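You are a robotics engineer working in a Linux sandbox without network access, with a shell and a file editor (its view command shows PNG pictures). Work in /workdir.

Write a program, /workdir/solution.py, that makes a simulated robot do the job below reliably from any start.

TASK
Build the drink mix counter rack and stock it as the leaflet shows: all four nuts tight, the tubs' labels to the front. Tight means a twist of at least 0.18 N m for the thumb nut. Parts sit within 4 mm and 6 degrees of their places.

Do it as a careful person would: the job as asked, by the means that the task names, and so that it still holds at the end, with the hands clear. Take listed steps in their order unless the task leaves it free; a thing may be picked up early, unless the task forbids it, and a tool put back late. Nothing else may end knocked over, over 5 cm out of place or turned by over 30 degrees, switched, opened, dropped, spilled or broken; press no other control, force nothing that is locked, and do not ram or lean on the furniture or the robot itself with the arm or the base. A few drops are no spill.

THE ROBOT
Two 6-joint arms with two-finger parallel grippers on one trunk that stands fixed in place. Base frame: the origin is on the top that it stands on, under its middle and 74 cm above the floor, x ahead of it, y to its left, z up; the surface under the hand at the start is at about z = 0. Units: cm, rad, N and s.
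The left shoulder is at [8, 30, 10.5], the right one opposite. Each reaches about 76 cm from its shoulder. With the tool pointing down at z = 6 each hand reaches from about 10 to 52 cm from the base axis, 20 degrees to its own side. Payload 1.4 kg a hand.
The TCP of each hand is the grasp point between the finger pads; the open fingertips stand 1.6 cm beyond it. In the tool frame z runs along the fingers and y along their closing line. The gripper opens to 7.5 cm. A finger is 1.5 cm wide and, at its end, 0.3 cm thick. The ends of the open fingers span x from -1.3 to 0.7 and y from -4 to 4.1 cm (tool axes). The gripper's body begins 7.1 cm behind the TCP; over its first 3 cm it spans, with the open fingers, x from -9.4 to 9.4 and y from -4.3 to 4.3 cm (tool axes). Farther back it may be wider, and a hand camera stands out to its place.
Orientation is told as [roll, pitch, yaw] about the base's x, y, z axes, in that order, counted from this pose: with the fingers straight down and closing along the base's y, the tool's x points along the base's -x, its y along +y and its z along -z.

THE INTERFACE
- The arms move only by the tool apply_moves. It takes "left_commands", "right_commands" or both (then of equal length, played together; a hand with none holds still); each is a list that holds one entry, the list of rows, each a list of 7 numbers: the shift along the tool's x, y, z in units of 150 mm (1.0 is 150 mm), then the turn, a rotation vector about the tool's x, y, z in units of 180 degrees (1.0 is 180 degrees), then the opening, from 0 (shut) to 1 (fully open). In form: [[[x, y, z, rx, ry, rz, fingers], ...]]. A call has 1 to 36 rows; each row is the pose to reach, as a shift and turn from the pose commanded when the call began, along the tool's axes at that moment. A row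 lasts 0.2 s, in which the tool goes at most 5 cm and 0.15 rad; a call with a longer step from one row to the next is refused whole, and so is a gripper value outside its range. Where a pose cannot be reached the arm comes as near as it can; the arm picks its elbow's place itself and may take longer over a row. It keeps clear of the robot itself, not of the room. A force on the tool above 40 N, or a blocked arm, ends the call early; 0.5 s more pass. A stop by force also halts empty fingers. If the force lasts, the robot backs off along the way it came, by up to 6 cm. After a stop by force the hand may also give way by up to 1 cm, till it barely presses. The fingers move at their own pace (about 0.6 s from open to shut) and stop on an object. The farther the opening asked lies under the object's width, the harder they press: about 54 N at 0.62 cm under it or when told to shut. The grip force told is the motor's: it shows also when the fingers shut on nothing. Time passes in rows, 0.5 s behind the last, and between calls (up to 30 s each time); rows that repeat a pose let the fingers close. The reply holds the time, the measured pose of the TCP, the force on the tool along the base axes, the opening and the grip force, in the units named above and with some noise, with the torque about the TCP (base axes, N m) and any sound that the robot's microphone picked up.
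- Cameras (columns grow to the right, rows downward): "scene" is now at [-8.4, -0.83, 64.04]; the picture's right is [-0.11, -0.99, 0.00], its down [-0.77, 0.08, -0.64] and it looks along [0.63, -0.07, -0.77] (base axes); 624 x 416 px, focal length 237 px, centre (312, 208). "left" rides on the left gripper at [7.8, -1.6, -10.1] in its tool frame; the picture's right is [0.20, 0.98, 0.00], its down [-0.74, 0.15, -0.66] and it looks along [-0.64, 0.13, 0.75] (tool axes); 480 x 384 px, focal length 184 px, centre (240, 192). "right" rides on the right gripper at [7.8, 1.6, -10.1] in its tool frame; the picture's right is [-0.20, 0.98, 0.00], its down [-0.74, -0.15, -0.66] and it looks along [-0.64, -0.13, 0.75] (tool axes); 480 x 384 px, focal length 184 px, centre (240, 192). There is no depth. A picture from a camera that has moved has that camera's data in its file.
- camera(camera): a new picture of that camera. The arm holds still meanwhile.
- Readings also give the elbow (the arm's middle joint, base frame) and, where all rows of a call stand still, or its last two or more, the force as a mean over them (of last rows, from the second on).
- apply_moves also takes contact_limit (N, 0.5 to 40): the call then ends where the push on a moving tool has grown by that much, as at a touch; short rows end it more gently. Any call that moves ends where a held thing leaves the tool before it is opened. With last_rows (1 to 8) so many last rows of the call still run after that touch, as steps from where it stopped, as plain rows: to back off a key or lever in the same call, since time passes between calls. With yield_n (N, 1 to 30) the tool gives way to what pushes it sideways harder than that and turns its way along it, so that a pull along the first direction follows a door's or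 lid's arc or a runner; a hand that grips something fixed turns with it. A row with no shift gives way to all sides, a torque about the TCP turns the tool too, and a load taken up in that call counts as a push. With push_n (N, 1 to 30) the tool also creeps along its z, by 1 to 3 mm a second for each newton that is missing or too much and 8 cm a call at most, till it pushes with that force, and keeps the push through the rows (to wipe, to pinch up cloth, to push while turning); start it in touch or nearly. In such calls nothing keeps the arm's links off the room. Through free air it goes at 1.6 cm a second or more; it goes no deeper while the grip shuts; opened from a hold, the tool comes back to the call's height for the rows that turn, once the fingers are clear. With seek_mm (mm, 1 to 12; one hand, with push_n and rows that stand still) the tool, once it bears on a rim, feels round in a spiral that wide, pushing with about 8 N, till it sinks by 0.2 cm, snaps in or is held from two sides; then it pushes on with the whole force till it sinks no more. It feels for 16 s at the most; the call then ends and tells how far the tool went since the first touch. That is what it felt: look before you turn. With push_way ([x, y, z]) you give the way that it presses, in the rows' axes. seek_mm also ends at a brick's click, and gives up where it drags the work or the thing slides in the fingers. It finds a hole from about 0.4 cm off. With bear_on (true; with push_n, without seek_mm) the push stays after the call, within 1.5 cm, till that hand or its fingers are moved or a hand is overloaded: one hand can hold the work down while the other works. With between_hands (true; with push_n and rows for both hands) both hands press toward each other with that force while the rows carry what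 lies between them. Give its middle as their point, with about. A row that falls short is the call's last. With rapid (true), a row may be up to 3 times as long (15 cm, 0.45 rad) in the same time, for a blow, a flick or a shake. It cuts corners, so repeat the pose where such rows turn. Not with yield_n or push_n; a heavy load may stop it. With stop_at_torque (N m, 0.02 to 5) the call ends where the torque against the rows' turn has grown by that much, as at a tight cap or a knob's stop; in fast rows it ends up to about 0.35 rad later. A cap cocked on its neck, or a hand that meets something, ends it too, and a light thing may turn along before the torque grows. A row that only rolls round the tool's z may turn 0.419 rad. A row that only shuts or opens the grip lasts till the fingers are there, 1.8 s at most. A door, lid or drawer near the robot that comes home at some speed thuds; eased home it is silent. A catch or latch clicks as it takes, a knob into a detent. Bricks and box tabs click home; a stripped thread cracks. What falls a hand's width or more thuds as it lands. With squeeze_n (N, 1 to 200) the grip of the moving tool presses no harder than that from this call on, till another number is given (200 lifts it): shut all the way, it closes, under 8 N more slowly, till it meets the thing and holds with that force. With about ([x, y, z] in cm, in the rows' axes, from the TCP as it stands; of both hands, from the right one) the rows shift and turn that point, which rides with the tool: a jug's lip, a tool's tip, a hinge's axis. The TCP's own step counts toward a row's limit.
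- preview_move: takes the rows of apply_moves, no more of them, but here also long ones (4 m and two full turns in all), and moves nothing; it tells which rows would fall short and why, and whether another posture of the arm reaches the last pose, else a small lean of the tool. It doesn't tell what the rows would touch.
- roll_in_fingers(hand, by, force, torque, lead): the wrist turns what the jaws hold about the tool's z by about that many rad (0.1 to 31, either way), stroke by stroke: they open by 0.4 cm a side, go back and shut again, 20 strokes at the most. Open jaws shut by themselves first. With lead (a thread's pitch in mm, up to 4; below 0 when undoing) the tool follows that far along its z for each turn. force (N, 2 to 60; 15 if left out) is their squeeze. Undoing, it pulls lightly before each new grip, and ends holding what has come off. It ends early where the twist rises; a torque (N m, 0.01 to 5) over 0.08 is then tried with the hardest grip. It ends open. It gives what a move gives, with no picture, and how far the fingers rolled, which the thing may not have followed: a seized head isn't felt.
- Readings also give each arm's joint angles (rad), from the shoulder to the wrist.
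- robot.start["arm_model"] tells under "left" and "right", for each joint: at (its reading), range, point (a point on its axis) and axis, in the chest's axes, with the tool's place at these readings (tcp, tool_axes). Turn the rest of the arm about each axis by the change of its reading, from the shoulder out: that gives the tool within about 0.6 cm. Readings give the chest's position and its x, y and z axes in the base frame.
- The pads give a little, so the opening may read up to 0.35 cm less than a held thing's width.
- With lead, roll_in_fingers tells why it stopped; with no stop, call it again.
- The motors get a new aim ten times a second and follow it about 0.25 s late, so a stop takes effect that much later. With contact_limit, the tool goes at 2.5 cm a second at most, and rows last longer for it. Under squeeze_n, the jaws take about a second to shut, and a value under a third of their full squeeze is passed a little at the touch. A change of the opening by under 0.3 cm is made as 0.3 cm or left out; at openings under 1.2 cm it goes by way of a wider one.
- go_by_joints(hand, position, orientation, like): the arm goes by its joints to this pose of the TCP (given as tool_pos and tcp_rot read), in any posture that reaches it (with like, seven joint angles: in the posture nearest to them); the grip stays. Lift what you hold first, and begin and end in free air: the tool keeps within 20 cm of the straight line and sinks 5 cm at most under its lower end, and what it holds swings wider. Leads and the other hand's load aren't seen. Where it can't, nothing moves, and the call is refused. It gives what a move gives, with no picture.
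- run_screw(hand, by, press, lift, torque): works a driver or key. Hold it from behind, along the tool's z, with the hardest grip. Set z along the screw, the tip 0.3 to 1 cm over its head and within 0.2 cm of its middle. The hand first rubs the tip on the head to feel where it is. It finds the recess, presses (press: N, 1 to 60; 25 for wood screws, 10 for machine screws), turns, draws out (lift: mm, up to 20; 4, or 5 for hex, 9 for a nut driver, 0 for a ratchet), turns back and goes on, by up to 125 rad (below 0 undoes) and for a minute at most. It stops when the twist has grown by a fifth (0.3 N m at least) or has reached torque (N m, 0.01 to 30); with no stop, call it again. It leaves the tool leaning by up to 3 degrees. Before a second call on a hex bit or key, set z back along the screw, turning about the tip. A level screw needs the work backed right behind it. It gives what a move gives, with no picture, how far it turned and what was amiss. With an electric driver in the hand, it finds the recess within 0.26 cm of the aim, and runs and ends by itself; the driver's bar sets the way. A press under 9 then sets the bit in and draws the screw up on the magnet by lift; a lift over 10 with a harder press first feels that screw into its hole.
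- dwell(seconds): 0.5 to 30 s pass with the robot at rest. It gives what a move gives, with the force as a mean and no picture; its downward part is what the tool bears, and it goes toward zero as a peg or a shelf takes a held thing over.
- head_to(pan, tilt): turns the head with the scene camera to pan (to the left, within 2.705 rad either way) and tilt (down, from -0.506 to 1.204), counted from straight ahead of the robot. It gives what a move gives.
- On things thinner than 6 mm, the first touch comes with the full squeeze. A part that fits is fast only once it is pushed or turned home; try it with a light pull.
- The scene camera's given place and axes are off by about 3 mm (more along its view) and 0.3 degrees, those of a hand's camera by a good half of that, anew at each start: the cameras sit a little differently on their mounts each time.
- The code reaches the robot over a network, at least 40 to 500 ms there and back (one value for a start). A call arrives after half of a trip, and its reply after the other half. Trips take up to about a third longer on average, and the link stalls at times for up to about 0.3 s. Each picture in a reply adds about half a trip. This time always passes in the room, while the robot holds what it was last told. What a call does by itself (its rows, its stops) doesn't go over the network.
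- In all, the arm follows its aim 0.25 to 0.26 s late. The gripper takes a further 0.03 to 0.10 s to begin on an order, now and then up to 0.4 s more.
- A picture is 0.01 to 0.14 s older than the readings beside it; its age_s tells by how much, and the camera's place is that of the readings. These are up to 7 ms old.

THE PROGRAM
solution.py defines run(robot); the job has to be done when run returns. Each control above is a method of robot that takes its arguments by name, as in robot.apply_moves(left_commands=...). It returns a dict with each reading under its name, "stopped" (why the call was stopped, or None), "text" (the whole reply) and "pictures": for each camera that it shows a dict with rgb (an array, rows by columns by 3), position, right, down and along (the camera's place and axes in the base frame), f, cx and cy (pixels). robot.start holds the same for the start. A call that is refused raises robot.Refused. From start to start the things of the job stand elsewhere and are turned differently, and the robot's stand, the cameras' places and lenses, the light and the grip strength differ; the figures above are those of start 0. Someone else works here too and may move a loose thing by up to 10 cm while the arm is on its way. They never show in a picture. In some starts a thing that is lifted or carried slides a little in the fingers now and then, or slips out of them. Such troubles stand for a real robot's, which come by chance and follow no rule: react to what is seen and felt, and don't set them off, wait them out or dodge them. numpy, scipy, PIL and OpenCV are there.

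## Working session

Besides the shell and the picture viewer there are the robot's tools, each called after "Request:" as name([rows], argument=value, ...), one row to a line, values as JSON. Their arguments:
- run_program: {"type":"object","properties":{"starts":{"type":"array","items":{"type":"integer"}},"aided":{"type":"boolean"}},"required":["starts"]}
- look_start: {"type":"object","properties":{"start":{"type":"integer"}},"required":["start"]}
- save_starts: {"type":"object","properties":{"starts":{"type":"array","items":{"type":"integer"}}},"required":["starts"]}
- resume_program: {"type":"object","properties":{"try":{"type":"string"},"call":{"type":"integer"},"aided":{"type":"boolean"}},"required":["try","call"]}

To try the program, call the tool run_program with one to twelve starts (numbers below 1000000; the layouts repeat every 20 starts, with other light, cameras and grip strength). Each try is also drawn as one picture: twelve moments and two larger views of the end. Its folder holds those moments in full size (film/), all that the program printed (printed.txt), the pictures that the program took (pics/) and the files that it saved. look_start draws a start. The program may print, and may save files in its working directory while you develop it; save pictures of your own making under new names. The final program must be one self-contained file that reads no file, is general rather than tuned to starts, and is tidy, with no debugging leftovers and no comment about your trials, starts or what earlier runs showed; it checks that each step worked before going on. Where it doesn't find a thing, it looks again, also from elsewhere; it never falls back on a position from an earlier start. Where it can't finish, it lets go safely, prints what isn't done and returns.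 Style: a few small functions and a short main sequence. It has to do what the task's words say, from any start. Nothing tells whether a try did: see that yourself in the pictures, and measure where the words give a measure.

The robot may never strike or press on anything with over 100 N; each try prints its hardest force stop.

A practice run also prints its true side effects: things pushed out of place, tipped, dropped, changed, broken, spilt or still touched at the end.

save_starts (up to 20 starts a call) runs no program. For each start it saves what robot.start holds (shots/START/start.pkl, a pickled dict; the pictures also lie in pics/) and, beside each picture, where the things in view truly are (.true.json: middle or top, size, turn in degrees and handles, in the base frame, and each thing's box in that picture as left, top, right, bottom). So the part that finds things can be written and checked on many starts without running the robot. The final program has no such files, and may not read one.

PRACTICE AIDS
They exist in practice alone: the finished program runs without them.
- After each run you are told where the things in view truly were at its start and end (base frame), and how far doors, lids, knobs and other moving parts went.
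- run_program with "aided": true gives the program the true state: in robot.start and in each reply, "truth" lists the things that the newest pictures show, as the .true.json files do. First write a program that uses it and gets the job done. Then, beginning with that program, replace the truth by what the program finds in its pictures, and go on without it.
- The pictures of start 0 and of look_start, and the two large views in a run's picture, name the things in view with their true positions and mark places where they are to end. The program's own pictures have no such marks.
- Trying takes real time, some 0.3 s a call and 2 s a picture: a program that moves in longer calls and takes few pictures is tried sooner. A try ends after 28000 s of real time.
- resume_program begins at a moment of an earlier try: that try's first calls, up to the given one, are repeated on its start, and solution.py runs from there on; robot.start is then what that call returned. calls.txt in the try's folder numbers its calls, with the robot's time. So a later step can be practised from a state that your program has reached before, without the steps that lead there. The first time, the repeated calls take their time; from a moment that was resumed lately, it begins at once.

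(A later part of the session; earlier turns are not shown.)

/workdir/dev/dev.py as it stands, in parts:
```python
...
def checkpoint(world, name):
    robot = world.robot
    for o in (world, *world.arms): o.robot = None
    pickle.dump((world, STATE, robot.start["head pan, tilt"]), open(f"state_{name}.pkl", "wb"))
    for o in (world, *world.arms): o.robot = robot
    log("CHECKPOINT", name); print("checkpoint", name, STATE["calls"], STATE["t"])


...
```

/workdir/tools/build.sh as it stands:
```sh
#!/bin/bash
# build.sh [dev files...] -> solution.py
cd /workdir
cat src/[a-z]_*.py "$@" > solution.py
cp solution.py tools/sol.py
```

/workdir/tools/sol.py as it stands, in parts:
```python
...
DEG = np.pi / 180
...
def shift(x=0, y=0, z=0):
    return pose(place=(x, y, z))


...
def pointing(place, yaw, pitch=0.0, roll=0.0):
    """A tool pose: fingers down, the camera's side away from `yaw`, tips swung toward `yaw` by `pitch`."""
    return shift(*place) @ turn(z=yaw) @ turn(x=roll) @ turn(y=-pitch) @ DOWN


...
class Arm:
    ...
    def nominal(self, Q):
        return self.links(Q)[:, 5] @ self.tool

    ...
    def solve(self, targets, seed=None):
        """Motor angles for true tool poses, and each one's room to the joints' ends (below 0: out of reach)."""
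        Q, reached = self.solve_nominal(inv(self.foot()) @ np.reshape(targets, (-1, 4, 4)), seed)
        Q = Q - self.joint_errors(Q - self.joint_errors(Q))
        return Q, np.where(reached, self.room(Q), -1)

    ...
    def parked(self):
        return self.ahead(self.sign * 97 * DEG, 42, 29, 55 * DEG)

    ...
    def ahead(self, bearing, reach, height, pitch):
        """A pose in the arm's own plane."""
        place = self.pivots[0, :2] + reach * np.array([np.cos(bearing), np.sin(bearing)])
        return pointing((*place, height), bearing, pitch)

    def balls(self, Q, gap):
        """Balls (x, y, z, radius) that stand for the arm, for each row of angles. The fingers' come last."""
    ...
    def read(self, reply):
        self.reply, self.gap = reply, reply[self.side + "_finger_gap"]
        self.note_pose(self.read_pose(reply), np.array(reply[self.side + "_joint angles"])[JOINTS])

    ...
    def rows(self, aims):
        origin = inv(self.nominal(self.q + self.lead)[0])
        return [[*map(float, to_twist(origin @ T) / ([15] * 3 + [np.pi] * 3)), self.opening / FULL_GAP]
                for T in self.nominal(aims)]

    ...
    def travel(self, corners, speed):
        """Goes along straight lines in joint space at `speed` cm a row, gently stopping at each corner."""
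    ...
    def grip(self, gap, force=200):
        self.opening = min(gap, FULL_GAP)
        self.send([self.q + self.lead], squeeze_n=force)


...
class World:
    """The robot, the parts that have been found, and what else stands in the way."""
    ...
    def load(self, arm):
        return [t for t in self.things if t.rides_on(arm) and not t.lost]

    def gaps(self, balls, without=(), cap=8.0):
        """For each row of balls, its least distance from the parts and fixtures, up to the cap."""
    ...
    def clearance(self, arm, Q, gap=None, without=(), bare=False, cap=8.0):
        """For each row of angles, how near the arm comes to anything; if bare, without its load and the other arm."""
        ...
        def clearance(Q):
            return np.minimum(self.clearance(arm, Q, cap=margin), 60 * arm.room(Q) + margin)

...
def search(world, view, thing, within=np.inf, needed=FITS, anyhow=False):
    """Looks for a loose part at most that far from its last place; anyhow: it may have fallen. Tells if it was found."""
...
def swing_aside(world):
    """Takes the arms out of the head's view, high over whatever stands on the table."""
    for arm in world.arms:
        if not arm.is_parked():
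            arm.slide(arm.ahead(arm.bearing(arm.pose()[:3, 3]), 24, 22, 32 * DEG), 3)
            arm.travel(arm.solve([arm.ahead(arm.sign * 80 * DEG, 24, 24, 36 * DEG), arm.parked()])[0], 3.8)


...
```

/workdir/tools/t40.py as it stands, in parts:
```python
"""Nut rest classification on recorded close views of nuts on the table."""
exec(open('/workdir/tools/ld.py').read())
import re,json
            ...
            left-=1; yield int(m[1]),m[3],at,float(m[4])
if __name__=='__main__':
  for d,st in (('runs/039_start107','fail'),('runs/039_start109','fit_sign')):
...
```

```bash
cd /workdir && grep -h "^\[\(8[6-9]\|9[0-9]\|10[0-5]\) " runs/040_start121/moves.txt | cut -c1-150; echo; grep -h "^\[\(9[6-9]\|10[0-5]\) " runs/040_start128/moves.txt | cut -c1-150; grep -l "robot's body" runs/*/dev.txt; cat tools/ld.py; head -c 1500 runs/040_start121/calls.txt
```

```text
[86 200s] l n1 at[13.35 18.98  7.31] tilt31.0 cmd-meas[-0.26  0.13 -0.02] dq[ 0.3  0.3  0.3  0.3 -0.3 -0.2] F[1.4, 0.4, 0.7] T[-0.03, -0.01, 0.01] gap
[87 201s] l n4 at[13.44 19.15  7.19] tilt31.5 cmd-meas[-0.18  0.07 -0.28] dq[ 0.3  0.4  0.6 -0.5 -0.2 -0.4] F[0.7, -0.5, 0.4] T[-0.01, 0.02, 0.05] gap
[90 204s] l n4 at[12.43 20.35  4.79] tilt31.4 cmd-meas[-0.3   0.29 -0.7 ] dq[ 0.3 -0.3  1.9 -2.  -0.3 -0.3] F[1.3, -0.2, 0.3] T[0.0, -0.01, 0.0] gap3.
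[92 205s] l n1 at[12.41 20.38  4.77] tilt31.4 cmd-meas[-0.31  0.35 -0.84] dq[ 0.2  0.7  1.8 -2.  -0.3 -0.3] F[1.1, -0.7, -0.4] T[0.05, 0.03, -0.01] ga
[93 206s] l n1 at[12.4  20.4   4.75] tilt31.4 cmd-meas[-0.22  0.38 -0.84] dq[-0.3  0.7  1.8 -2.  -0.3 -0.3] F[0.3, -0.6, -0.8] T[0.02, 0.03, -0.01] ga
[94 207s] l n1 at[12.3  20.63  4.12] tilt31.1 cmd-meas[-0.12  0.16 -0.22] dq[-0.3  0.7  0.3 -0.2 -0.3 -0.3] F[1.0, -0.8, 1.1] T[0.02, 0.04, -0.03] gap
[95 208s] l n7 at[12.3  20.64  4.12] tilt31.1 cmd-meas[-0.91  1.26 -2.32] dq[ 0.5  1.2  5.7 -6.1 -0.5  0.5] F[0.6, 0.2, 0.1] T[0.0, 0.0, 0.04] gap3.79
[96 211s] l n1 at[12.3  20.64  4.12] tilt31.1 cmd-meas[-0.03 -0.01 -0.  ] dq[0. 0. 0. 0. 0. 0.] F[1.4, -0.1, 0.1] T[0.03, 0.01, -0.03] gap3.79 200 
[97 212s] l n4 at[13.16 19.12  6.97] tilt31.6 cmd-meas[ 0.18 -0.03  0.22] dq[-0.2  0.3 -0.7  0.7  0.2  0. ] F[-0.6, 1.4, -0.5] T[-0.04, -0.04, -0.01] 
[100 215s] l n4 at[12.4  20.37  4.7 ] tilt31.2 cmd-meas[-0.13  0.36 -0.64] dq[ 0.4 -0.1  1.7 -1.8  0.4 -0.5] F[0.9, -0.7, -0.4] T[0.02, 0.0, 0.05] gap
[102 216s] l n1 at[12.38 20.38  4.68] tilt31.2 cmd-meas[-0.19  0.42 -0.79] dq[ 0.7  0.8  1.7 -1.8  0.5 -0.5] F[1.0, -0.2, -0.4] T[0.01, -0.03, 0.01] g
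[103 217s] l n1 at[12.38 20.38  4.68] tilt31.2 cmd-meas[-0.2   0.42 -0.81] dq[ 0.8  0.8  1.8 -1.8  0.5 -0.5] F[0.7, -1.5, -0.4] T[0.02, 0.01, 0.03] ga
[104 218s] l n1 at[12.38 20.39  4.68] tilt31.2 cmd-meas[-0.2   0.42 -0.82] dq[ 0.8  0.8  1.8 -1.9  0.5 -0.5] F[0.4, -1.2, 0.6] T[0.02, 0.0, -0.02] gap
[105 218s] l n8 at[12.38 20.39  4.68] tilt31.2 cmd-meas[-0.84  1.62 -2.94] dq[ 1.   1.3  7.2 -7.8  0.3 -0.3] F[1.5, -0.9, -0.2] T[0.03, 0.03, -0.01] g

[96 250s] r n1 at[ 9.43  0.52 12.19] tilt9.9 cmd-meas[0.01 0.04 0.46] dq[-0.1 -0.4 -0.4  0.3 -0.5 -0.3] F[-0.4, 0.2, -0.9] T[0.03, -0.05, -0.02] gap3.
[97 252s] r n9 at[8.76 0.9  7.84] tilt10.0 cmd-meas[-0.23 -0.13 -0.34] dq[ 0.1  0.2  0.6 -0.4 -0.4  0. ] F[0.2, -1.2, 0.8] T[0.0, -0.02, 0.03] gap3.78
[100 255s] r n4 at[8.27 0.78 4.52] tilt9.7 cmd-meas[-0.18  0.06 -0.56] dq[ 0.3  0.9  0.3 -0.6 -0.   0.9] F[0.7, 0.5, 1.2] T[-0.03, 0.03, 0.01] gap3.78
[102 256s] r n7 at[8.07 0.99 4.14] tilt9.9 cmd-meas[-0.58  0.07 -2.56] dq[ 0.9  2.7  3.2 -5.4 -0.4  1.2] F[0.3, -0.7, 1.0] T[-0.02, 0.0, 0.01] gap3.78
[103 258s] r n6 at[8.47 0.56 8.05] tilt10.0 cmd-meas[0.24 0.2  0.96] dq[-0.4 -1.  -1.   0.7 -0.2 -0.4] F[-0.4, 0.5, -0.8] T[0.04, 0.02, -0.03] gap3.78
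[104 262s] r n18 at[ 43.63 -40.18  18.35] tilt32.2 cmd-meas[-0.06  0.03  0.66] dq[ 0.2 -0.9 -0.2 -0.   0.1 -0.3] F[2.8, -1.1, 1.7] T[0.03, 0.07, -0.07
[105 267s] r n18 at[  0.9  -71.64  28.99] tilt54.8 cmd-meas[-0.28 -0.03  0.78] dq[-0.2 -0.5 -0.3 -0.7 -0.1 -0.4] F[1.2, 0.1, -1.2] T[-0.02, 0.01, -0.0
runs/038_start100/dev.txt
runs/038_start105/dev.txt
runs/039_start107/dev.txt
runs/040_start121/dev.txt
runs/040_start128/dev.txt
import sys,pickle,time,glob
exec(open('/workdir/tools/sol.py').read())
World.__init__=globals().get('_World_init',World.__init__)
def load(path):
    class R: start={};Refused=Exception
    return restore(R,path)
1 2.8 s apply_moves
2 8.4 s apply_moves
3 11.2 s apply_moves
4 16.8 s apply_moves
5 17.9 s head_to
6 18.0 s camera
7 22.0 s camera
8 27.4 s apply_moves
9 32.4 s apply_moves
10 32.5 s camera
11 36.7 s apply_moves
12 36.8 s camera
13 37.7 s camera
14 41.1 s apply_moves
15 41.2 s camera
16 45.8 s apply_moves
17 45.9 s camera
18 50.7 s apply_moves
19 50.8 s camera
20 56.8 s apply_moves
21 56.8 s camera
22 62.5 s apply_moves
23 67.9 s apply_moves
24 73.8 s apply_moves
25 73.9 s camera
26 79.3 s apply_moves
27 79.4 s camera
28 84.6 s apply_moves
29 84.7 s camera
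30 89.8 s apply_moves
31 89.8 s camera
32 95.6 s apply_moves
33 95.7 s camera
34 101.7 s apply_moves
35 101.8 s camera
36 107.8 s apply_moves
37 107.9 s camera
38 112.0 s apply_moves
39 116.0 s apply_moves
40 120.2 s apply_moves
41 120.2 s camera
42 121.2 s camera
43 123.4 s apply_moves
44 126.7 s apply_moves
45 128.4 s apply_moves
46 128.5 s camera
47 129.5 s camera
48 131.2 s apply_moves
49 131.3 s camera
50 133.7 s apply_moves
51 134.8 s apply_moves
52 136.2 s apply_moves
53 136.3 s camera
54 141.3 s apply_moves
55 141.4 s camera
56 142.8 s apply_moves
57 144.0 s apply_moves
58 145.3 s apply_moves
59 147.1 s apply_moves
60 147.2 s camera
61 149.3 s apply_moves
62 153.6 s apply_moves
63 153.7 s camera
64 154.5 s camera
65 156.5 s apply_moves
66 156.6 s camera
67 158.9 s apply_moves
68 159.7 s apply_moves
69 160.7 s apply_moves
70 162.2 s apply_moves
71 162.3 s camera
72 166.9 s apply_moves
73 170.9 s apply_moves
74 171.0 
```

View /workdir/runs/040_start121/film.png

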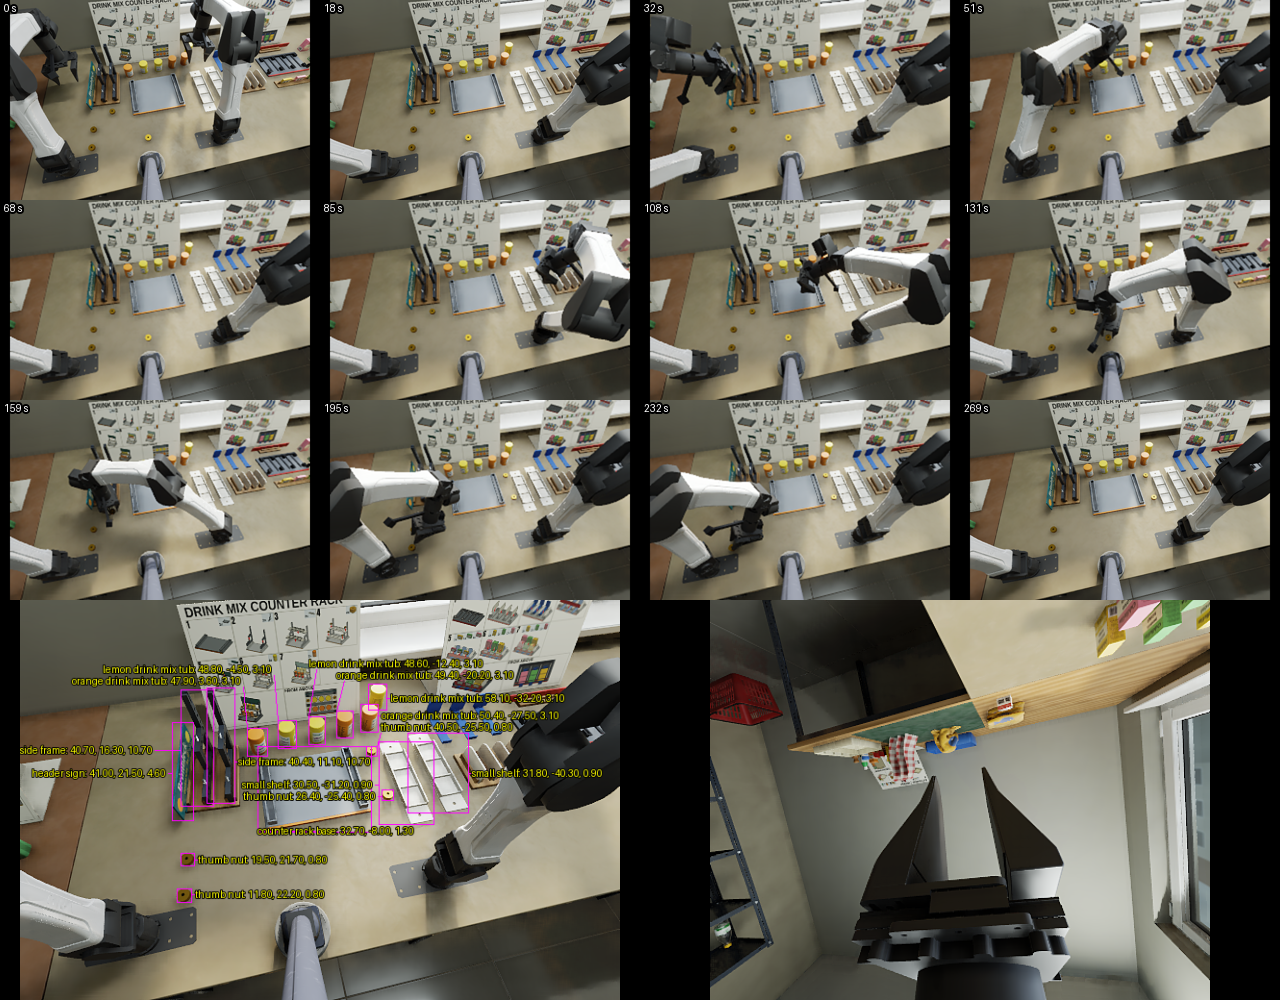

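```bash
cd /workdir && cat > dev/x11.py <<'EOF'


def run(robot):
    world = World(robot)
    swing_aside(world)
    rng, data = np.random.default_rng(1), []
    for arm in (world.left, world.right):
        arm.travel(arm.solve([arm.ahead(arm.sign * 80 * DEG, 24, 24, 36 * DEG), arm.ahead(-arm.sign * 10 * DEG, 22, 22, 30 * DEG)])[0], 3.8)
        arm.grip(3.75 if arm is world.left else 7.1)
        n = 0
        while n < 450:
            if rng.random() < 0.5:
                a, r = rng.uniform(-100, 100) * DEG, rng.uniform(6, 20)
                p = (6 + r * np.cos(a), 30 * arm.sign + r * np.sin(a), rng.choice([1.9, 1.9, 1.9, 5.8]))
            else:
                p = (rng.uniform(3, 17), rng.uniform(-14, 14), rng.choice([1.9, 1.9, 1.9, 5.8]))
            T = pointing(p, rng.uniform(-np.pi, np.pi), rng.uniform(-30, 50) * DEG)
            line = np.array([T @ shift(z=-b) for b in np.linspace(10, 0, 11)])
            Q, room = arm.solve(line)
            if room.min() < 0.0: continue
            c = world.clearance(arm, Q, bare=True, cap=8)
            own = np.minimum(world.gaps(arm.balls(Q, arm.gap)[:, 3:]), 8)
            if c[0] < 0.5 or own[-1] > 5 and rng.random() < 0.8: continue
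            path = np.r_[np.linspace(arm.q, Q[0], 13)[1:], Q[1:]]
            if arm.room(path).min() < 0: continue
            try:
                r = robot.preview_move(**{arm.side + "_commands": [arm.rows(path)]})
            except robot.Refused as e:
                print("refused", e); n += 1; continue
            data.append((arm.side, arm.gap, path, r["text"], {k: v for k, v in r.items() if k not in ("text", "pictures")}))
            n += 1
        arm.travel(arm.solve([arm.ahead(arm.sign * 80 * DEG, 24, 24, 36 * DEG), arm.parked()])[0], 3.8)
    pickle.dump(data, open("preview.pkl", "wb"))
    checkpoint(world, "p")
EOF
tools/build.sh dev/dev.py dev/x11.py
```

```text
(no output)
```

Request:
run_program(starts=[0], aided=true)

```text
start 0: the program ran to its end; ended at 218 s after 910 calls; force stops 0; side effects: none; picture: runs/041_start0/film.png
truly, at the start (base frame, cm): counter rack base middle [30.5, -19.2, 1.3], turned -87.0 degrees; side frame middle [42.7, 11.4, 10.7], turned -98.0 degrees; side frame middle [42.0, 6.2, 10.7], turned -98.0 degrees; header sign middle [43.4, 16.5, 4.6], turned -8.0 degrees; small shelf middle [33.6, -38.0, 0.9], turned 0.0 degrees; orange drink mix tub middle [45.5, -4.6, 3.1], turned -54.0 degrees; orange drink mix tub middle [49.0, -29.0, 3.1], turned -50.0 degrees; orange drink mix tub middle [50.5, -36.5, 3.1], turned -105.0 degrees; small shelf middle [31.1, -46.7, 0.9], turned 4.0 degrees; lemon drink mix tub middle [48.9, -13.2, 3.1], turned -133.0 degrees; lemon drink mix tub middle [49.7, -20.4, 3.1], turned -77.0 degrees; lemon drink mix tub middle [49.5, -49.1, 3.1], turned 76.0 degrees; thumb nut middle [17.5, 16.0, 0.8], turned -64.0 degrees; thumb nut middle [26.5, 8.9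, 0.8], turned -77.0 degrees; thumb nut middle [18.0, 2.3, 0.8], turned -60.0 degrees; thumb nut middle [28.7, -2.2, 0.8], turned -77.0 degrees
truly, at the end (base frame, cm): counter rack base middle [30.5, -19.2, 1.3], turned -87.0 degrees; side frame middle [42.7, 11.4, 10.7], turned -98.0 degrees; side frame middle [42.0, 6.2, 10.7], turned -98.0 degrees; header sign middle [43.4, 16.5, 4.6], turned -8.0 degrees; small shelf middle [33.6, -38.0, 0.9], turned 0.0 degrees; orange drink mix tub middle [45.5, -4.6, 3.1], turned -54.0 degrees; orange drink mix tub middle [49.0, -29.0, 3.1], turned -50.0 degrees; orange drink mix tub middle [50.5, -36.5, 3.1], turned -105.0 degrees; small shelf middle [31.1, -46.7, 0.9], turned 4.0 degrees; lemon drink mix tub middle [48.9, -13.2, 3.1], turned -133.0 degrees; lemon drink mix tub middle [49.7, -20.4, 3.1], turned -77.0 degrees; lemon drink mix tub middle [49.5, -49.1, 3.1], turned 76.0 degrees; thumb nut middle [17.5, 16.0, 0.8], turned -64.0 degrees; thumb nut middle [26.5, 8.9, 0.8], turned -77.0 degrees; thumb nut middle [18.0, 2.3, 0.8], turned -60.0 degrees; thumb nut middle [28.7, -2.2, 0.8], turned -77.0 degrees
checkpoint p 0 0
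```

```bash
cd /workdir && python3 - <<'EOF'
import pickle,collections,re
d=pickle.load(open('runs/041_start0/preview.pkl','rb'))
print(len(d))
c=collections.Counter(re.sub(r'[\d.]+','#',x[3])[:200] for x in d)
for k,v in c.most_common(8): print(v,k)
for x in d[:4]: print(x[3][:600], x[4])
EOF
```

```text
900
699 every row is in reach
11 right hand would fall short: row #, #, #, #, #, # (row #: the arm would meet the robot's body; short by # cm and # rad; no clear posture reaches the last pose from here)
9 left hand would fall short: row #, #, #, #, #, # (row #: the arm would meet the robot's body; short by # cm and # rad; no clear posture reaches the last pose from here)
6 left hand would fall short: row #, #, # (row #: the arm would meet the robot's body; short by # cm and # rad; no clear posture reaches the last pose from here; it does with the tool turned by [-#, #, 
6 left hand would fall short: row #, #, #, #, #, #, #, #, #, #, #, # (row #: joint # at its end (# is at the shoulder); short by # cm and # rad; another posture of the arm reaches the last pose)
6 left hand would fall short: row #, #, #, # (row #: the arm would meet the robot's body; short by # cm and # rad; no clear posture reaches the last pose from here; it does with the tool turned by [-#, 
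6 right hand would fall short: row #, #, #, # (row #: the arm would meet the robot's body; short by # cm and # rad; no clear posture reaches the last pose from here; it does with the tool turned by [#, 
6 right hand would fall short: row #, #, #, #, # (row #: the arm would meet the robot's body; short by # cm and # rad; no clear posture reaches the last pose from here; it does with the tool turned by [
every row is in reach {'stopped': None, 'every row is in reach': '', 'truth': [{'name': 'counter rack base', 'centre': [30.5, -19.2, 1.3], 'size': [25.0, 19.5, 2.6], 'yaw': -87.0, 'tilt': 0, 'foot_top_z': [0.0, 2.6]}, {'name': 'side frame', 'centre': [42.7, 11.4, 10.7], 'size': [1.2, 17.0, 19.4], 'yaw': -98.0, 'tilt': 0, 'foot_top_z': [1.0, 20.4]}, {'name': 'side frame', 'centre': [42.0, 6.2, 10.7], 'size': [1.2, 17.0, 19.4], 'yaw': -98.0, 'tilt': 0, 'foot_top_z': [1.0, 20.4]}, {'name': 'header sign', 'centre': [43.4, 16.5, 4.6], 'size': [25.0, 0.4, 7.2], 'yaw': -8.0, 'tilt': 0, 'foot_top_z': [1.0, 8.2]}, {'name': 'small shelf', 'centre': [33.6, -38.0, 0.9], 'size': [25.0, 5.6, 1.8], 'yaw': 0.0, 'tilt': 0, 'foot_top_z': [0.0, 1.8]}, {'name': 'orange drink mix tub', 'centre': [45.5, -4.6, 3.1], 'size': [4.3, 4.3, 6.2], 'yaw': -54.0, 'tilt': 0, 'foot_top_z': [0.0, 6.2]}, {'name': 'orange drink mix tub', 'centre': [49.0, -29.0, 3.1], 'size': [4.3, 4.3, 6.2], 'yaw': -50.0, 'tilt': 0, 'foot_top_z': [0.0, 6.2]}, {'name': 'orange drink mix tub', 'centre': [50.5, -36.5, 3.1], 'size': [4.3, 4.3, 6.2], 'yaw': -105.0, 'tilt': 0, 'foot_top_z': [0.0, 6.2]}, {'name': 'small shelf', 'centre': [31.1, -46.7, 0.9], 'size': [25.0, 5.6, 1.8], 'yaw': 4.0, 'tilt': 0, 'foot_top_z': [0.0, 1.8]}, {'name': 'lemon drink mix tub', 'centre': [48.9, -13.2, 3.1], 'size': [4.3, 4.3, 6.2], 'yaw': -133.0,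 'tilt': 0, 'foot_top_z': [0.0, 6.2]}, {'name': 'lemon drink mix tub', 'centre': [49.7, -20.4, 3.1], 'size': [4.3, 4.3, 6.2], 'yaw': -77.0, 'tilt': 0, 'foot_top_z': [0.0, 6.2]}, {'name': 'lemon drink mix tub', 'centre': [49.5, -49.1, 3.1], 'size': [4.3, 4.3, 6.2], 'yaw': 76.0, 'tilt': 0, 'foot_top_z': [0.0, 6.2]}, {'name': 'thumb nut', 'centre': [17.5, 16.0, 0.8], 'size': [2.6, 2.6, 1.5], 'yaw': -64.0, 'tilt': 0, 'foot_top_z': [0.0, 1.5]}, {'name': 'thumb nut', 'centre': [26.5, 8.9, 0.8], 'size': [2.6, 2.6, 1.5], 'yaw': -77.0, 'tilt': 0, 'foot_top_z': [0.0, 1.5]}, {'name': 'thumb nut', 'centre': [18.0, 2.3, 0.8], 'size': [2.6, 2.6, 1.5], 'yaw': -60.0, 'tilt': 0, 'foot_top_z': [0.0, 1.5]}, {'name': 'thumb nut', 'centre': [28.7, -2.2, 0.8], 'size': [2.6, 2.6, 1.5], 'yaw': -77.0, 'tilt': 0, 'foot_top_z': [0.0, 1.5]}]}
every row is in reach {'stopped': None, 'every row is in reach': '', 'truth': [{'name': 'counter rack base', 'centre': [30.5, -19.2, 1.3], 'size': [25.0, 19.5, 2.6], 'yaw': -87.0, 'tilt': 0, 'foot_top_z': [0.0, 2.6]}, {'name': 'side frame', 'centre': [42.7, 11.4, 10.7], 'size': [1.2, 17.0, 19.4], 'yaw': -98.0, 'tilt': 0, 'foot_top_z': [1.0, 20.4]}, {'name': 'side frame', 'centre': [42.0, 6.2, 10.7], 'size': [1.2, 17.0, 19.4], 'yaw': -98.0, 'tilt': 0, 'foot_top_z': [1.0, 20.4]}, {'name': 'header sign', 'centre': [43.4, 16.5, 4.6], 'size': [25.0, 0.4, 7.2], 'yaw': -8.0, 'tilt': 0, 'foot_top_z': [1.0, 8.2]}, {'name': 'small shelf', 'centre': [33.6, -38.0, 0.9], 'size': [25.0, 5.6, 1.8], 'yaw': 0.0, 'tilt': 0, 'foot_top_z': [0.0, 1.8]}, {'name': 'orange drink mix tub', 'centre': [45.5, -4.6, 3.1], 'size': [4.3, 4.3, 6.2], 'yaw': -54.0, 'tilt': 0, 'foot_top_z': [0.0, 6.2]}, {'name': 'orange drink mix tub', 'centre': [49.0, -29.0, 3.1], 'size': [4.3, 4.3, 6.2], 'yaw':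 -50.0, 'tilt': 0, 'foot_top_z': [0.0, 6.2]}, {'name': 'orange drink mix tub', 'centre': [50.5, -36.5, 3.1], 'size': [4.3, 4.3, 6.2], 'yaw': -105.0, 'tilt': 0, 'foot_top_z': [0.0, 6.2]}, {'name': 'small shelf', 'centre': [31.1, -46.7, 0.9], 'size': [25.0, 5.6, 1.8], 'yaw': 4.0, 'tilt': 0, 'foot_top_z': [0.0, 1.8]}, {'name': 'lemon drink mix tub', 'centre': [48.9, -13.2, 3.1], 'size': [4.3, 4.3, 6.2], 'yaw': -133.0, 'tilt': 0, 'foot_top_z': [0.0, 6.2]}, {'name': 'lemon drink mix tub', 'centre': [49.7, -20.4, 3.1], 'size': [4.3, 4.3, 6.2], 'yaw': -77.0, 'tilt': 0, 'foot_top_z': [0.0, 6.2]}, {'name': 'lemon drink mix tub', 'centre': [49.5, -49.1, 3.1], 'size': [4.3, 4.3, 6.2], 'yaw': 76.0, 'tilt': 0, 'foot_top_z': [0.0, 6.2]}, {'name': 'thumb nut', 'centre': [17.5, 16.0, 0.8], 'size': [2.6, 2.6, 1.5], 'yaw': -64.0, 'tilt': 0, 'foot_top_z': [0.0, 1.5]}, {'name': 'thumb nut', 'centre': [26.5, 8.9, 0.8], 'size': [2.6, 2.6, 1.5], 'yaw': -77.0, 'tilt': 0, 'foot_top_z': [0.0, 1.5]}, {'name': 'thumb nut', 'centre': [18.0, 2.3, 0.8], 'size': [2.6, 2.6, 1.5], 'yaw': -60.0, 'tilt': 0, 'foot_top_z': [0.0, 1.5]}, {'name': 'thumb nut', 'centre': [28.7, -2.2, 0.8], 'size': [2.6, 2.6, 1.5], 'yaw': -77.0, 'tilt': 0, 'foot_top_z': [0.0, 1.5]}]}
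every row is in reach {'stopped': None, 'every row is in reach': '', 'truth': [{'name': 'counter rack base', 'centre': [30.5, -19.2, 1.3], 'size': [25.0, 19.5, 2.6], 'yaw': -87.0, 'tilt': 0, 'foot_top_z': [0.0, 2.6]}, {'name': 'side frame', 'centre': [42.7, 11.4, 10.7], 'size': [1.2, 17.0, 19.4], 'yaw': -98.0, 'tilt': 0, 'foot_top_z': [1.0, 20.4]}, {'name': 'side frame', 'centre': [42.0, 6.2, 10.7], 'size': [1.2, 17.0, 19.4], 'yaw': -98.0, 'tilt': 0, 'foot_top_z': [1.0, 20.4]}, {'name': 'header sign', 'centre': [43.4, 16.5, 4.6], 'size': [25.0, 0.4, 7.2], 'yaw': -8.0, 'tilt': 0, 'foot_top_z': [1.0, 8.2]}, {'name': 'small shelf', 'centre': [33.6, -38.0, 0.9], 'size': [25.0, 5.6, 1.8], 'yaw': 0.0, 'tilt': 0, 'foot_top_z': [0.0, 1.8]}, {'name': 'orange drink mix tub', 'centre': [45.5, -4.6, 3.1], 'size': [4.3, 4.3, 6.2], 'yaw': -54.0, 'tilt': 0, 'foot_top_z': [0.0, 6.2]}, {'name': 'orange drink mix tub', 'centre': [49.0, -29.0, 3.1], 'size': [4.3, 4.3, 6.2], 'yaw': -50.0, 'tilt': 0, 'foot_top_z': [0.0, 6.2]}, {'name': 'orange drink mix tub', 'centre': [50.5, -36.5, 3.1], 'size': [4.3, 4.3, 6.2], 'yaw': -105.0, 'tilt': 0, 'foot_top_z': [0.0, 6.2]}, {'name': 'small shelf', 'centre': [31.1, -46.7, 0.9], 'size': [25.0, 5.6, 1.8], 'yaw': 4.0, 'tilt': 0, 'foot_top_z': [0.0, 1.8]}, {'name': 'lemon drink mix tub', 'centre': [48.9, -13.2, 3.1], 'size': [4.3, 4.3, 6.2], 'yaw': -133.0, 'tilt': 0, 'foot_top_z': [0.0, 6.2]}, {'name': 'lemon drink mix tub', 'centre': [49.7, -20.4, 3.1], 'size': [4.3, 4.3, 6.2], 'yaw': -77.0, 'tilt': 0, 'foot_top_z': [0.0, 6.2]}, {'name': 'lemon drink mix tub', 'centre': [49.5, -49.1, 3.1], 'size': [4.3, 4.3, 6.2], 'yaw': 76.0, 'tilt': 0, 'foot_top_z': [0.0, 6.2]}, {'name': 'thumb nut', 'centre': [17.5, 16.0, 0.8], 'size': [2.6, 2.6, 1.5], 'yaw': -64.0, 'tilt':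 0, 'foot_top_z': [0.0, 1.5]}, {'name': 'thumb nut', 'centre': [26.5, 8.9, 0.8], 'size': [2.6, 2.6, 1.5], 'yaw': -77.0, 'tilt': 0, 'foot_top_z': [0.0, 1.5]}, {'name': 'thumb nut', 'centre': [18.0, 2.3, 0.8], 'size': [2.6, 2.6, 1.5], 'yaw': -60.0, 'tilt': 0, 'foot_top_z': [0.0, 1.5]}, {'name': 'thumb nut', 'centre': [28.7, -2.2, 0.8], 'size': [2.6, 2.6, 1.5], 'yaw': -77.0, 'tilt': 0, 'foot_top_z': [0.0, 1.5]}]}
every row is in reach {'stopped': None, 'every row is in reach': '', 'truth': [{'name': 'counter rack base', 'centre': [30.5, -19.2, 1.3], 'size': [25.0, 19.5, 2.6], 'yaw': -87.0, 'tilt': 0, 'foot_top_z': [0.0, 2.6]}, {'name': 'side frame', 'centre': [42.7, 11.4, 10.7], 'size': [1.2, 17.0, 19.4], 'yaw': -98.0, 'tilt': 0, 'foot_top_z': [1.0, 20.4]}, {'name': 'side frame', 'centre': [42.0, 6.2, 10.7], 'size': [1.2, 17.0, 19.4], 'yaw': -98.0, 'tilt': 0, 'foot_top_z': [1.0, 20.4]}, {'name': 'header sign', 'centre': [43.4, 16.5, 4.6], 'size': [25.0, 0.4, 7.2], 'yaw': -8.0, 'tilt': 0, 'foot_top_z': [1.0, 8.2]}, {'name': 'small shelf', 'centre': [33.6, -38.0, 0.9], 'size': [25.0, 5.6, 1.8], 'yaw': 0.0, 'tilt': 0, 'foot_top_z': [0.0, 1.8]}, {'name': 'orange drink mix tub', 'centre': [45.5, -4.6, 3.1], 'size': [4.3, 4.3, 6.2], 'yaw': -54.0, 'tilt': 0, 'foot_top_z': [0.0, 6.2]}, {'name': 'orange drink mix tub', 'centre': [49.0, -29.0, 3.1], 'size': [4.3, 4.3, 6.2], 'yaw': -50.0, 'tilt': 0, 'foot_top_z': [0.0, 6.2]}, {'name': 'orange drink mix tub', 'centre': [50.5, -36.5, 3.1], 'size': [4.3, 4.3, 6.2], 'yaw': -105.0, 'tilt': 0, 'foot_top_z': [0.0, 6.2]}, {'name': 'small shelf', 'centre': [31.1, -46.7, 0.9], 'size': [25.0, 5.6, 1.8], 'yaw': 4.0, 'tilt': 0, 'foot_top_z': [0.0, 1.8]}, {'name': 'lemon drink mix tub', 'centre': [48.9, -13.2, 3.1], 'size': [4.3, 4.3, 6.2], 'yaw':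 -133.0, 'tilt': 0, 'foot_top_z': [0.0, 6.2]}, {'name': 'lemon drink mix tub', 'centre': [49.7, -20.4, 3.1], 'size': [4.3, 4.3, 6.2], 'yaw': -77.0, 'tilt': 0, 'foot_top_z': [0.0, 6.2]}, {'name': 'lemon drink mix tub', 'centre': [49.5, -49.1, 3.1], 'size': [4.3, 4.3, 6.2], 'yaw': 76.0, 'tilt': 0, 'foot_top_z': [0.0, 6.2]}, {'name': 'thumb nut', 'centre': [17.5, 16.0, 0.8], 'size': [2.6, 2.6, 1.5], 'yaw': -64.0, 'tilt': 0, 'foot_top_z': [0.0, 1.5]}, {'name': 'thumb nut', 'centre': [26.5, 8.9, 0.8], 'size': [2.6, 2.6, 1.5], 'yaw': -77.0, 'tilt': 0, 'foot_top_z': [0.0, 1.5]}, {'name': 'thumb nut', 'centre': [18.0, 2.3, 0.8], 'size': [2.6, 2.6, 1.5], 'yaw': -60.0, 'tilt': 0, 'foot_top_z': [0.0, 1.5]}, {'name': 'thumb nut', 'centre': [28.7, -2.2, 0.8], 'size': [2.6, 2.6, 1.5], 'yaw': -77.0, 'tilt': 0, 'foot_top_z': [0.0, 1.5]}]}
```

```bash
cd /workdir && cat > tools/t50.py <<'EOF'
exec(open('/workdir/tools/ld.py').read())
import re
w=load('runs/041_start0/state_p.pkl')
d=pickle.load(open('runs/041_start0/preview.pkl','rb'))
OK=[];BAD=[]
for side,gap,path,text,_ in d:
    arm=getattr(w,side)
    if 'every row' in text: OK.append((arm,gap,path[-1])); continue
    rows=list(map(int,re.search(r'short: row ([\d, ]+)',text).group(1).replace(',',' ').split()))
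    if rows[0]<=12 or 'body' not in text: 
        if rows[-1]<22: OK.append((arm,gap,path[-1]))
        continue
    short=float(re.search(r'short by ([\d.]+)',text).group(1))
    k=rows[0]-1
    OK.append((arm,gap,path[k-1])); BAD.append((arm,gap,path[k],short,len(rows),text))
print(len(OK),len(BAD))
def feats(arm,gap,q):
    b=arm.balls(q[None],gap)[0]
    return b
if __name__=='__main__':
  for name,S in (('ok',OK),('bad',BAD)):
    c=np.array([w.clearance(s[0],s[2][None],s[1],bare=True)[0] for s in S])
    print(name,np.histogram(c,[-9,-3,-2,-1,-.5,0,.5,1,1.5,2,9])[0])
  for arm,gap,q,short,n,text in BAD:
    c=w.clearance(arm,q[None],gap,bare=True)[0]
    if c>-0.3:
        b=feats(arm,gap,q); T=arm.nominal(q)[0]
        dp=np.hypot(b[:,0],b[:,1])-b[:,3]; dm=np.hypot(b[:,0]-6,b[:,1]-30*arm.sign)-b[:,3]+99*(np.arange(len(b))<11)
        i,j=dp.argmin(),dm.argmin()
        print(arm.side[0],T[:3,3],f'c{c:.1f} s{short} n{n} pole {dp[i]:.1f} b{i} z{b[i,2]:.0f} mount {dm[j]:.1f} b{j} z{b[j,2]:.0f}',np.round(q/DEG).astype(int))
EOF
python3 tools/t50.py | head -70
```

```text
849 149
ok [  2   9  32  38  45 530  67  41  13  72]
bad [ 4  8 17 16 23 37 21 17  1  5]
l [17.66 24.6   4.86] c-0.1 s0.8 n4 pole 25.5 b7 z36 mount 4.2 b34 z17 [ 26 -11 134  65  90  -3]
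l [20.94 28.47 10.46] c0.6 s0.5 n10 pole 26.2 b1 z16 mount 1.4 b34 z18 [  5 -35 133  64  87 -11]
l [12.54 40.68  1.9 ] c0.4 s0.5 n1 pole 27.7 b4 z37 mount 6.1 b34 z15 [-59   2 134  62  90   1]
l [ 5.72 15.55  3.89] c0.2 s0.8 n3 pole 8.0 b34 z14 mount 8.5 b16 z13 [ 82 -29 145  66  96 108]
l [16.97 18.97  1.9 ] c0.4 s0.4 n1 pole 17.9 b14 z10 mount 5.7 b34 z13 [ 51 -11 140  52  90 -21]
l [11.58 42.19  3.82] c1.2 s1.1 n3 pole 20.3 b4 z36 mount 9.8 b25 z12 [-98 -16 143  63  77  52]
l [12.26 21.03  6.78] c-0.2 s0.6 n6 pole 9.0 b12 z21 mount 5.5 b34 z19 [ 79 -19 137  73  97 -33]
l [13.63 13.99  9.37] c0.3 s0.4 n5 pole 14.3 b14 z21 mount 3.8 b34 z15 [ 65 -38 138  53  91   3]
l [ 4.88 18.18  6.89] c1.1 s0.5 n6 pole 8.1 b12 z23 mount 7.7 b33 z19 [ 81 -23 136  70  88  31]
l [ 4.17 -5.78  5.74] c-0.0 s0.8 n5 pole 4.0 b52 z10 mount 27.1 b16 z12 [ 79  12 111  51  74 109]
l [11.33 18.4   3.88] c0.0 s1.2 n3 pole 10.0 b34 z14 mount 8.2 b22 z13 [ 57 -33 146  66  99  91]
l [12.55 41.28  1.9 ] c0.4 s0.4 n1 pole 20.0 b4 z36 mount 8.8 b33 z14 [-73 -16 144  55  88  32]
l [ 9.47 15.74  1.9 ] c0.4 s1.1 n1 pole 9.4 b12 z20 mount 9.7 b25 z10 [ 81 -29 149  53 108  69]
l [ 7.13 16.75  6.74] c0.4 s0.5 n6 pole 4.4 b12 z21 mount 9.2 b34 z20 [112 -16 136  71 100 -46]
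l [11.46 17.92  2.89] c0.1 s1.0 n2 pole 11.7 b53 z11 mount 8.8 b23 z12 [ 73 -30 148  61  81 -79]
l [ 6.38 43.7   4.69] c3.0 s0.6 n4 pole 26.8 b4 z37 mount 11.0 b34 z18 [-108    0  131   69   81   25]
l [18.9  23.36  9.13] c0.1 s0.6 n10 pole 24.9 b76 z20 mount 5.1 b34 z13 [  5 -48 143  63  60 -52]
l [ 7.3  45.28  2.81] c1.0 s0.4 n2 pole 12.5 b4 z33 mount 9.8 b25 z11 [-76 -33 150  51 111  57]
l [13.91 38.04 12.18] c-0.3 s0.6 n8 pole 11.4 b4 z28 mount 0.2 b34 z19 [-51 -49 134  73  81 -20]
l [ 7.45 17.23  6.78] c0.2 s0.7 n6 pole 8.8 b12 z25 mount 8.2 b23 z15 [ 86 -34 140  69  78 -66]
l [ 7.9  44.26 10.19] c1.2 s1.0 n10 pole 10.2 b4 z30 mount 2.5 b34 z17 [-87 -41 136  64  79 -28]
l [ 7.93 43.04  7.32] c0.7 s0.4 n7 pole 13.6 b4 z33 mount 8.7 b25 z15 [-68 -32 138  75 115  95]
l [12.66 18.45  4.9 ] c1.0 s1.0 n4 pole 12.0 b14 z13 mount 4.2 b34 z16 [ 68 -17 137  63  91 -22]
l [14.13 37.87  3.77] c-0.1 s0.6 n3 pole 26.7 b4 z37 mount 5.3 b34 z17 [-40   0 133  68  92  -4]
l [ 9.89 42.54  4.56] c1.3 s1.1 n4 pole 24.0 b4 z37 mount 9.6 b34 z18 [-32  -8 141  66 110 -44]
l [ 7.61 17.35  6.51] c2.1 s0.8 n6 pole 15.3 b23 z14 mount 10.2 b36 z5 [ 55  -6 132  73  77  32]
l [14.21 21.05  2.87] c0.0 s0.8 n2 pole 9.4 b12 z17 mount 8.7 b23 z11 [ 78 -18 146  61 100 -49]
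l [ 4.17 12.78  2.85] c0.9 s1.1 n2 pole 7.0 b34 z16 mount 9.5 b16 z8 [ 64 -26 152  53  72  95]
l [14.67 39.33  4.61] c0.7 s0.6 n4 pole 22.0 b4 z36 mount 9.2 b52 z9 [-88 -11 142  66  71  46]
l [24.24 28.17  7.57] c1.1 s0.8 n3 pole 25.2 b4 z32 mount 5.3 b34 z13 [ -1 -35 141  50  76 -29]
l [11.06 16.07 10.47] c0.4 s0.4 n10 pole 12.0 b76 z20 mount 1.3 b34 z18 [ 70 -36 133  65  88  -7]
l [ 7.49 17.66  6.9 ] c-0.0 s0.6 n6 pole 7.5 b12 z24 mount 8.0 b23 z16 [101 -34 141  73  88 -79]
l [ 7.46 16.23  8.76] c0.0 s0.6 n4 pole 7.5 b12 z27 mount 1.5 b34 z18 [ 85 -29 134  66  88  -9]
l [ 5.77 14.59  4.69] c-0.1 s0.9 n4 pole 7.9 b53 z14 mount 5.0 b34 z12 [ 86 -36 147  52  77 -37]
l [13.31 35.63  7.43] c-0.3 s0.5 n7 pole 24.3 b4 z37 mount 3.9 b34 z21 [-37  -7 131  78  90  -1]
l [ 6.29 -4.24  5.45] c1.0 s0.5 n5 pole 5.0 b36 z4 mount 26.7 b16 z9 [ 70  13 116  48  63  97]
l [12.38 40.02  5.69] c0.1 s1.1 n5 pole 19.4 b4 z36 mount 8.6 b52 z10 [-93 -17 141  70  77  45]
l [10.21 42.48  5.76] c0.8 s1.2 n5 pole 18.5 b4 z35 mount 9.1 b25 z14 [-105  -21  141   68   77   57]
l [ 6.67 19.79  6.5 ] c0.3 s1.1 n6 pole 11.6 b12 z18 mount 6.8 b34 z20 [ 71  -5 132  76  84  14]
l [ 4.32 15.05  2.78] c1.0 s0.5 n2 pole 9.3 b12 z20 mount 9.8 b23 z11 [ 82 -29 148  57  62 -81]
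l [ 5.79 43.53  4.71] c2.4 s0.4 n4 pole 27.0 b4 z37 mount 10.1 b34 z18 [-107    0  130   69   82   21]
r [ 10.24 -41.65   4.74] c0.7 s1.1 n4 pole 26.3 b4 z37 mount 7.2 b34 z18 [-77  -2 131  69  87   9]
r [  5.1  -13.57   8.64] c0.9 s0.4 n8 pole 4.9 b12 z28 mount 3.3 b34 z17 [ 93 -29 134  60  86 -13]
r [9.29 0.17 5.84] c1.2 s0.6 n5 pole 5.2 b48 z9 mount 22.8 b34 z18 [81 27 89 74 88 12]
r [ 13.   -17.     3.84] c0.3 s0.8 n3 pole 8.8 b34 z12 mount 9.0 b79 z11 [ 61 -26 143  64 104  94]
r [  9.77 -14.72   3.69] c-0.2 s1.0 n3 pole 11.5 b53 z14 mount 7.5 b34 z10 [ 66 -35 149  51  69 -52]
r [  4.39 -12.1    1.9 ] c0.4 s0.5 n1 pole 6.3 b34 z13 mount 10.6 b77 z9 [ 83 -19 145  55  92 103]
r [ 19.4  -41.73   4.54] c1.2 s1.3 n4 pole 18.0 b4 z35 mount 9.3 b77 z7 [-82 -20 149  55  62  81]
r [  6.45 -14.77   6.89] c1.1 s0.6 n6 pole 10.2 b12 z24 mount 9.6 b80 z14 [ 76 -25 136  68  93  74]
r [ 20.51 -30.13   8.66] c-0.3 s0.6 n8 pole 25.1 b4 z32 mount 2.5 b34 z17 [  0 -34 136  63  91   4]
r [  8.63 -17.63   5.88] c-0.1 s1.3 n5 pole 6.5 b12 z21 mount 3.2 b34 z18 [ 83 -15 134  67  91 -11]
r [ 17.32 -34.94  12.04] c0.2 s1.1 n9 pole 10.5 b4 z26 mount 2.9 b34 z15 [-51 -55 138  72  59 -49]
r [ 18.27 -29.97   4.86] c0.4 s1.1 n4 pole 25.3 b4 z36 mount 4.0 b34 z17 [ 11 -13 136  66  93 -18]
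r [  3.25 -44.4   10.27] c0.1 s0.5 n7 pole 18.2 b4 z28 mount 5.1 b34 z13 [-129  -49  142   66   53  -57]
r [  8.5  -14.97   5.33] c0.5 s0.6 n5 pole 6.1 b12 z22 mount 8.8 b80 z11 [ 99 -30 143  63 121  83]
r [  5.62 -13.48   3.66] c1.9 s0.4 n3 pole 7.2 b76 z14 mount 10.6 b57 z10 [ 77 -21 142  62  62 -96]
r [  3.75 -11.16   2.88] c0.2 s0.9 n2 pole 4.2 b34 z15 mount 8.5 b76 z8 [ 75 -25 149  52  79 112]
r [ 21.67 -28.34  10.16] c1.3 s1.0 n10 pole 26.1 b2 z21 mount 2.5 b34 z17 [  2 -38 136  61  81 -21]
r [  5.99 -12.96   7.68] c1.1 s1.2 n7 pole 5.1 b53 z16 mount 3.9 b34 z16 [ 90 -28 136  57  89  -5]
r [  5.69 -18.77   6.51] c0.8 s1.1 n6 pole 6.0 b12 z18 mount 6.9 b34 z20 [ 83  -2 129  76  86   9]
r [ 18.37 -27.46   3.86] c0.6 s1.3 n3 pole 25.6 b4 z37 mount 4.5 b34 z16 [ 22  -9 136  64  93 -17]
r [ 11.6  -39.23   6.64] c0.2 s1.0 n6 pole 23.5 b4 z37 mount 6.1 b34 z20 [-69  -8 131  74  86  11]
r [  4.89 -39.57   6.36] c-0.0 s0.7 n6 pole 26.5 b4 z37 mount 6.1 b34 z20 [-105   -1  131   77   87    7]
r [ 20.65 -36.47   3.73] c0.4 s1.2 n3 pole 17.9 b4 z35 mount 8.5 b78 z8 [-65 -21 150  57  67  75]
r [  6.5  -11.84   7.62] c0.6 s1.2 n8 pole 9.4 b53 z18 mount 5.7 b34 z12 [ 76 -41 145  48  67 -37]
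r [  6.74 -13.21  10.15] c1.3 s0.5 n6 pole 9.2 b53 z20 mount 3.8 b34 z16 [ 80 -41 138  57  75 -29]
r [ 12.98 -18.19   8.75] c0.1 s1.2 n8 pole 13.1 b53 z17 mount 1.4 b34 z18 [ 60 -32 135  66  87 -15]Exception ignored on flushing sys.stdout:
BrokenPipeError: [Errno 32] Broken pipe
```

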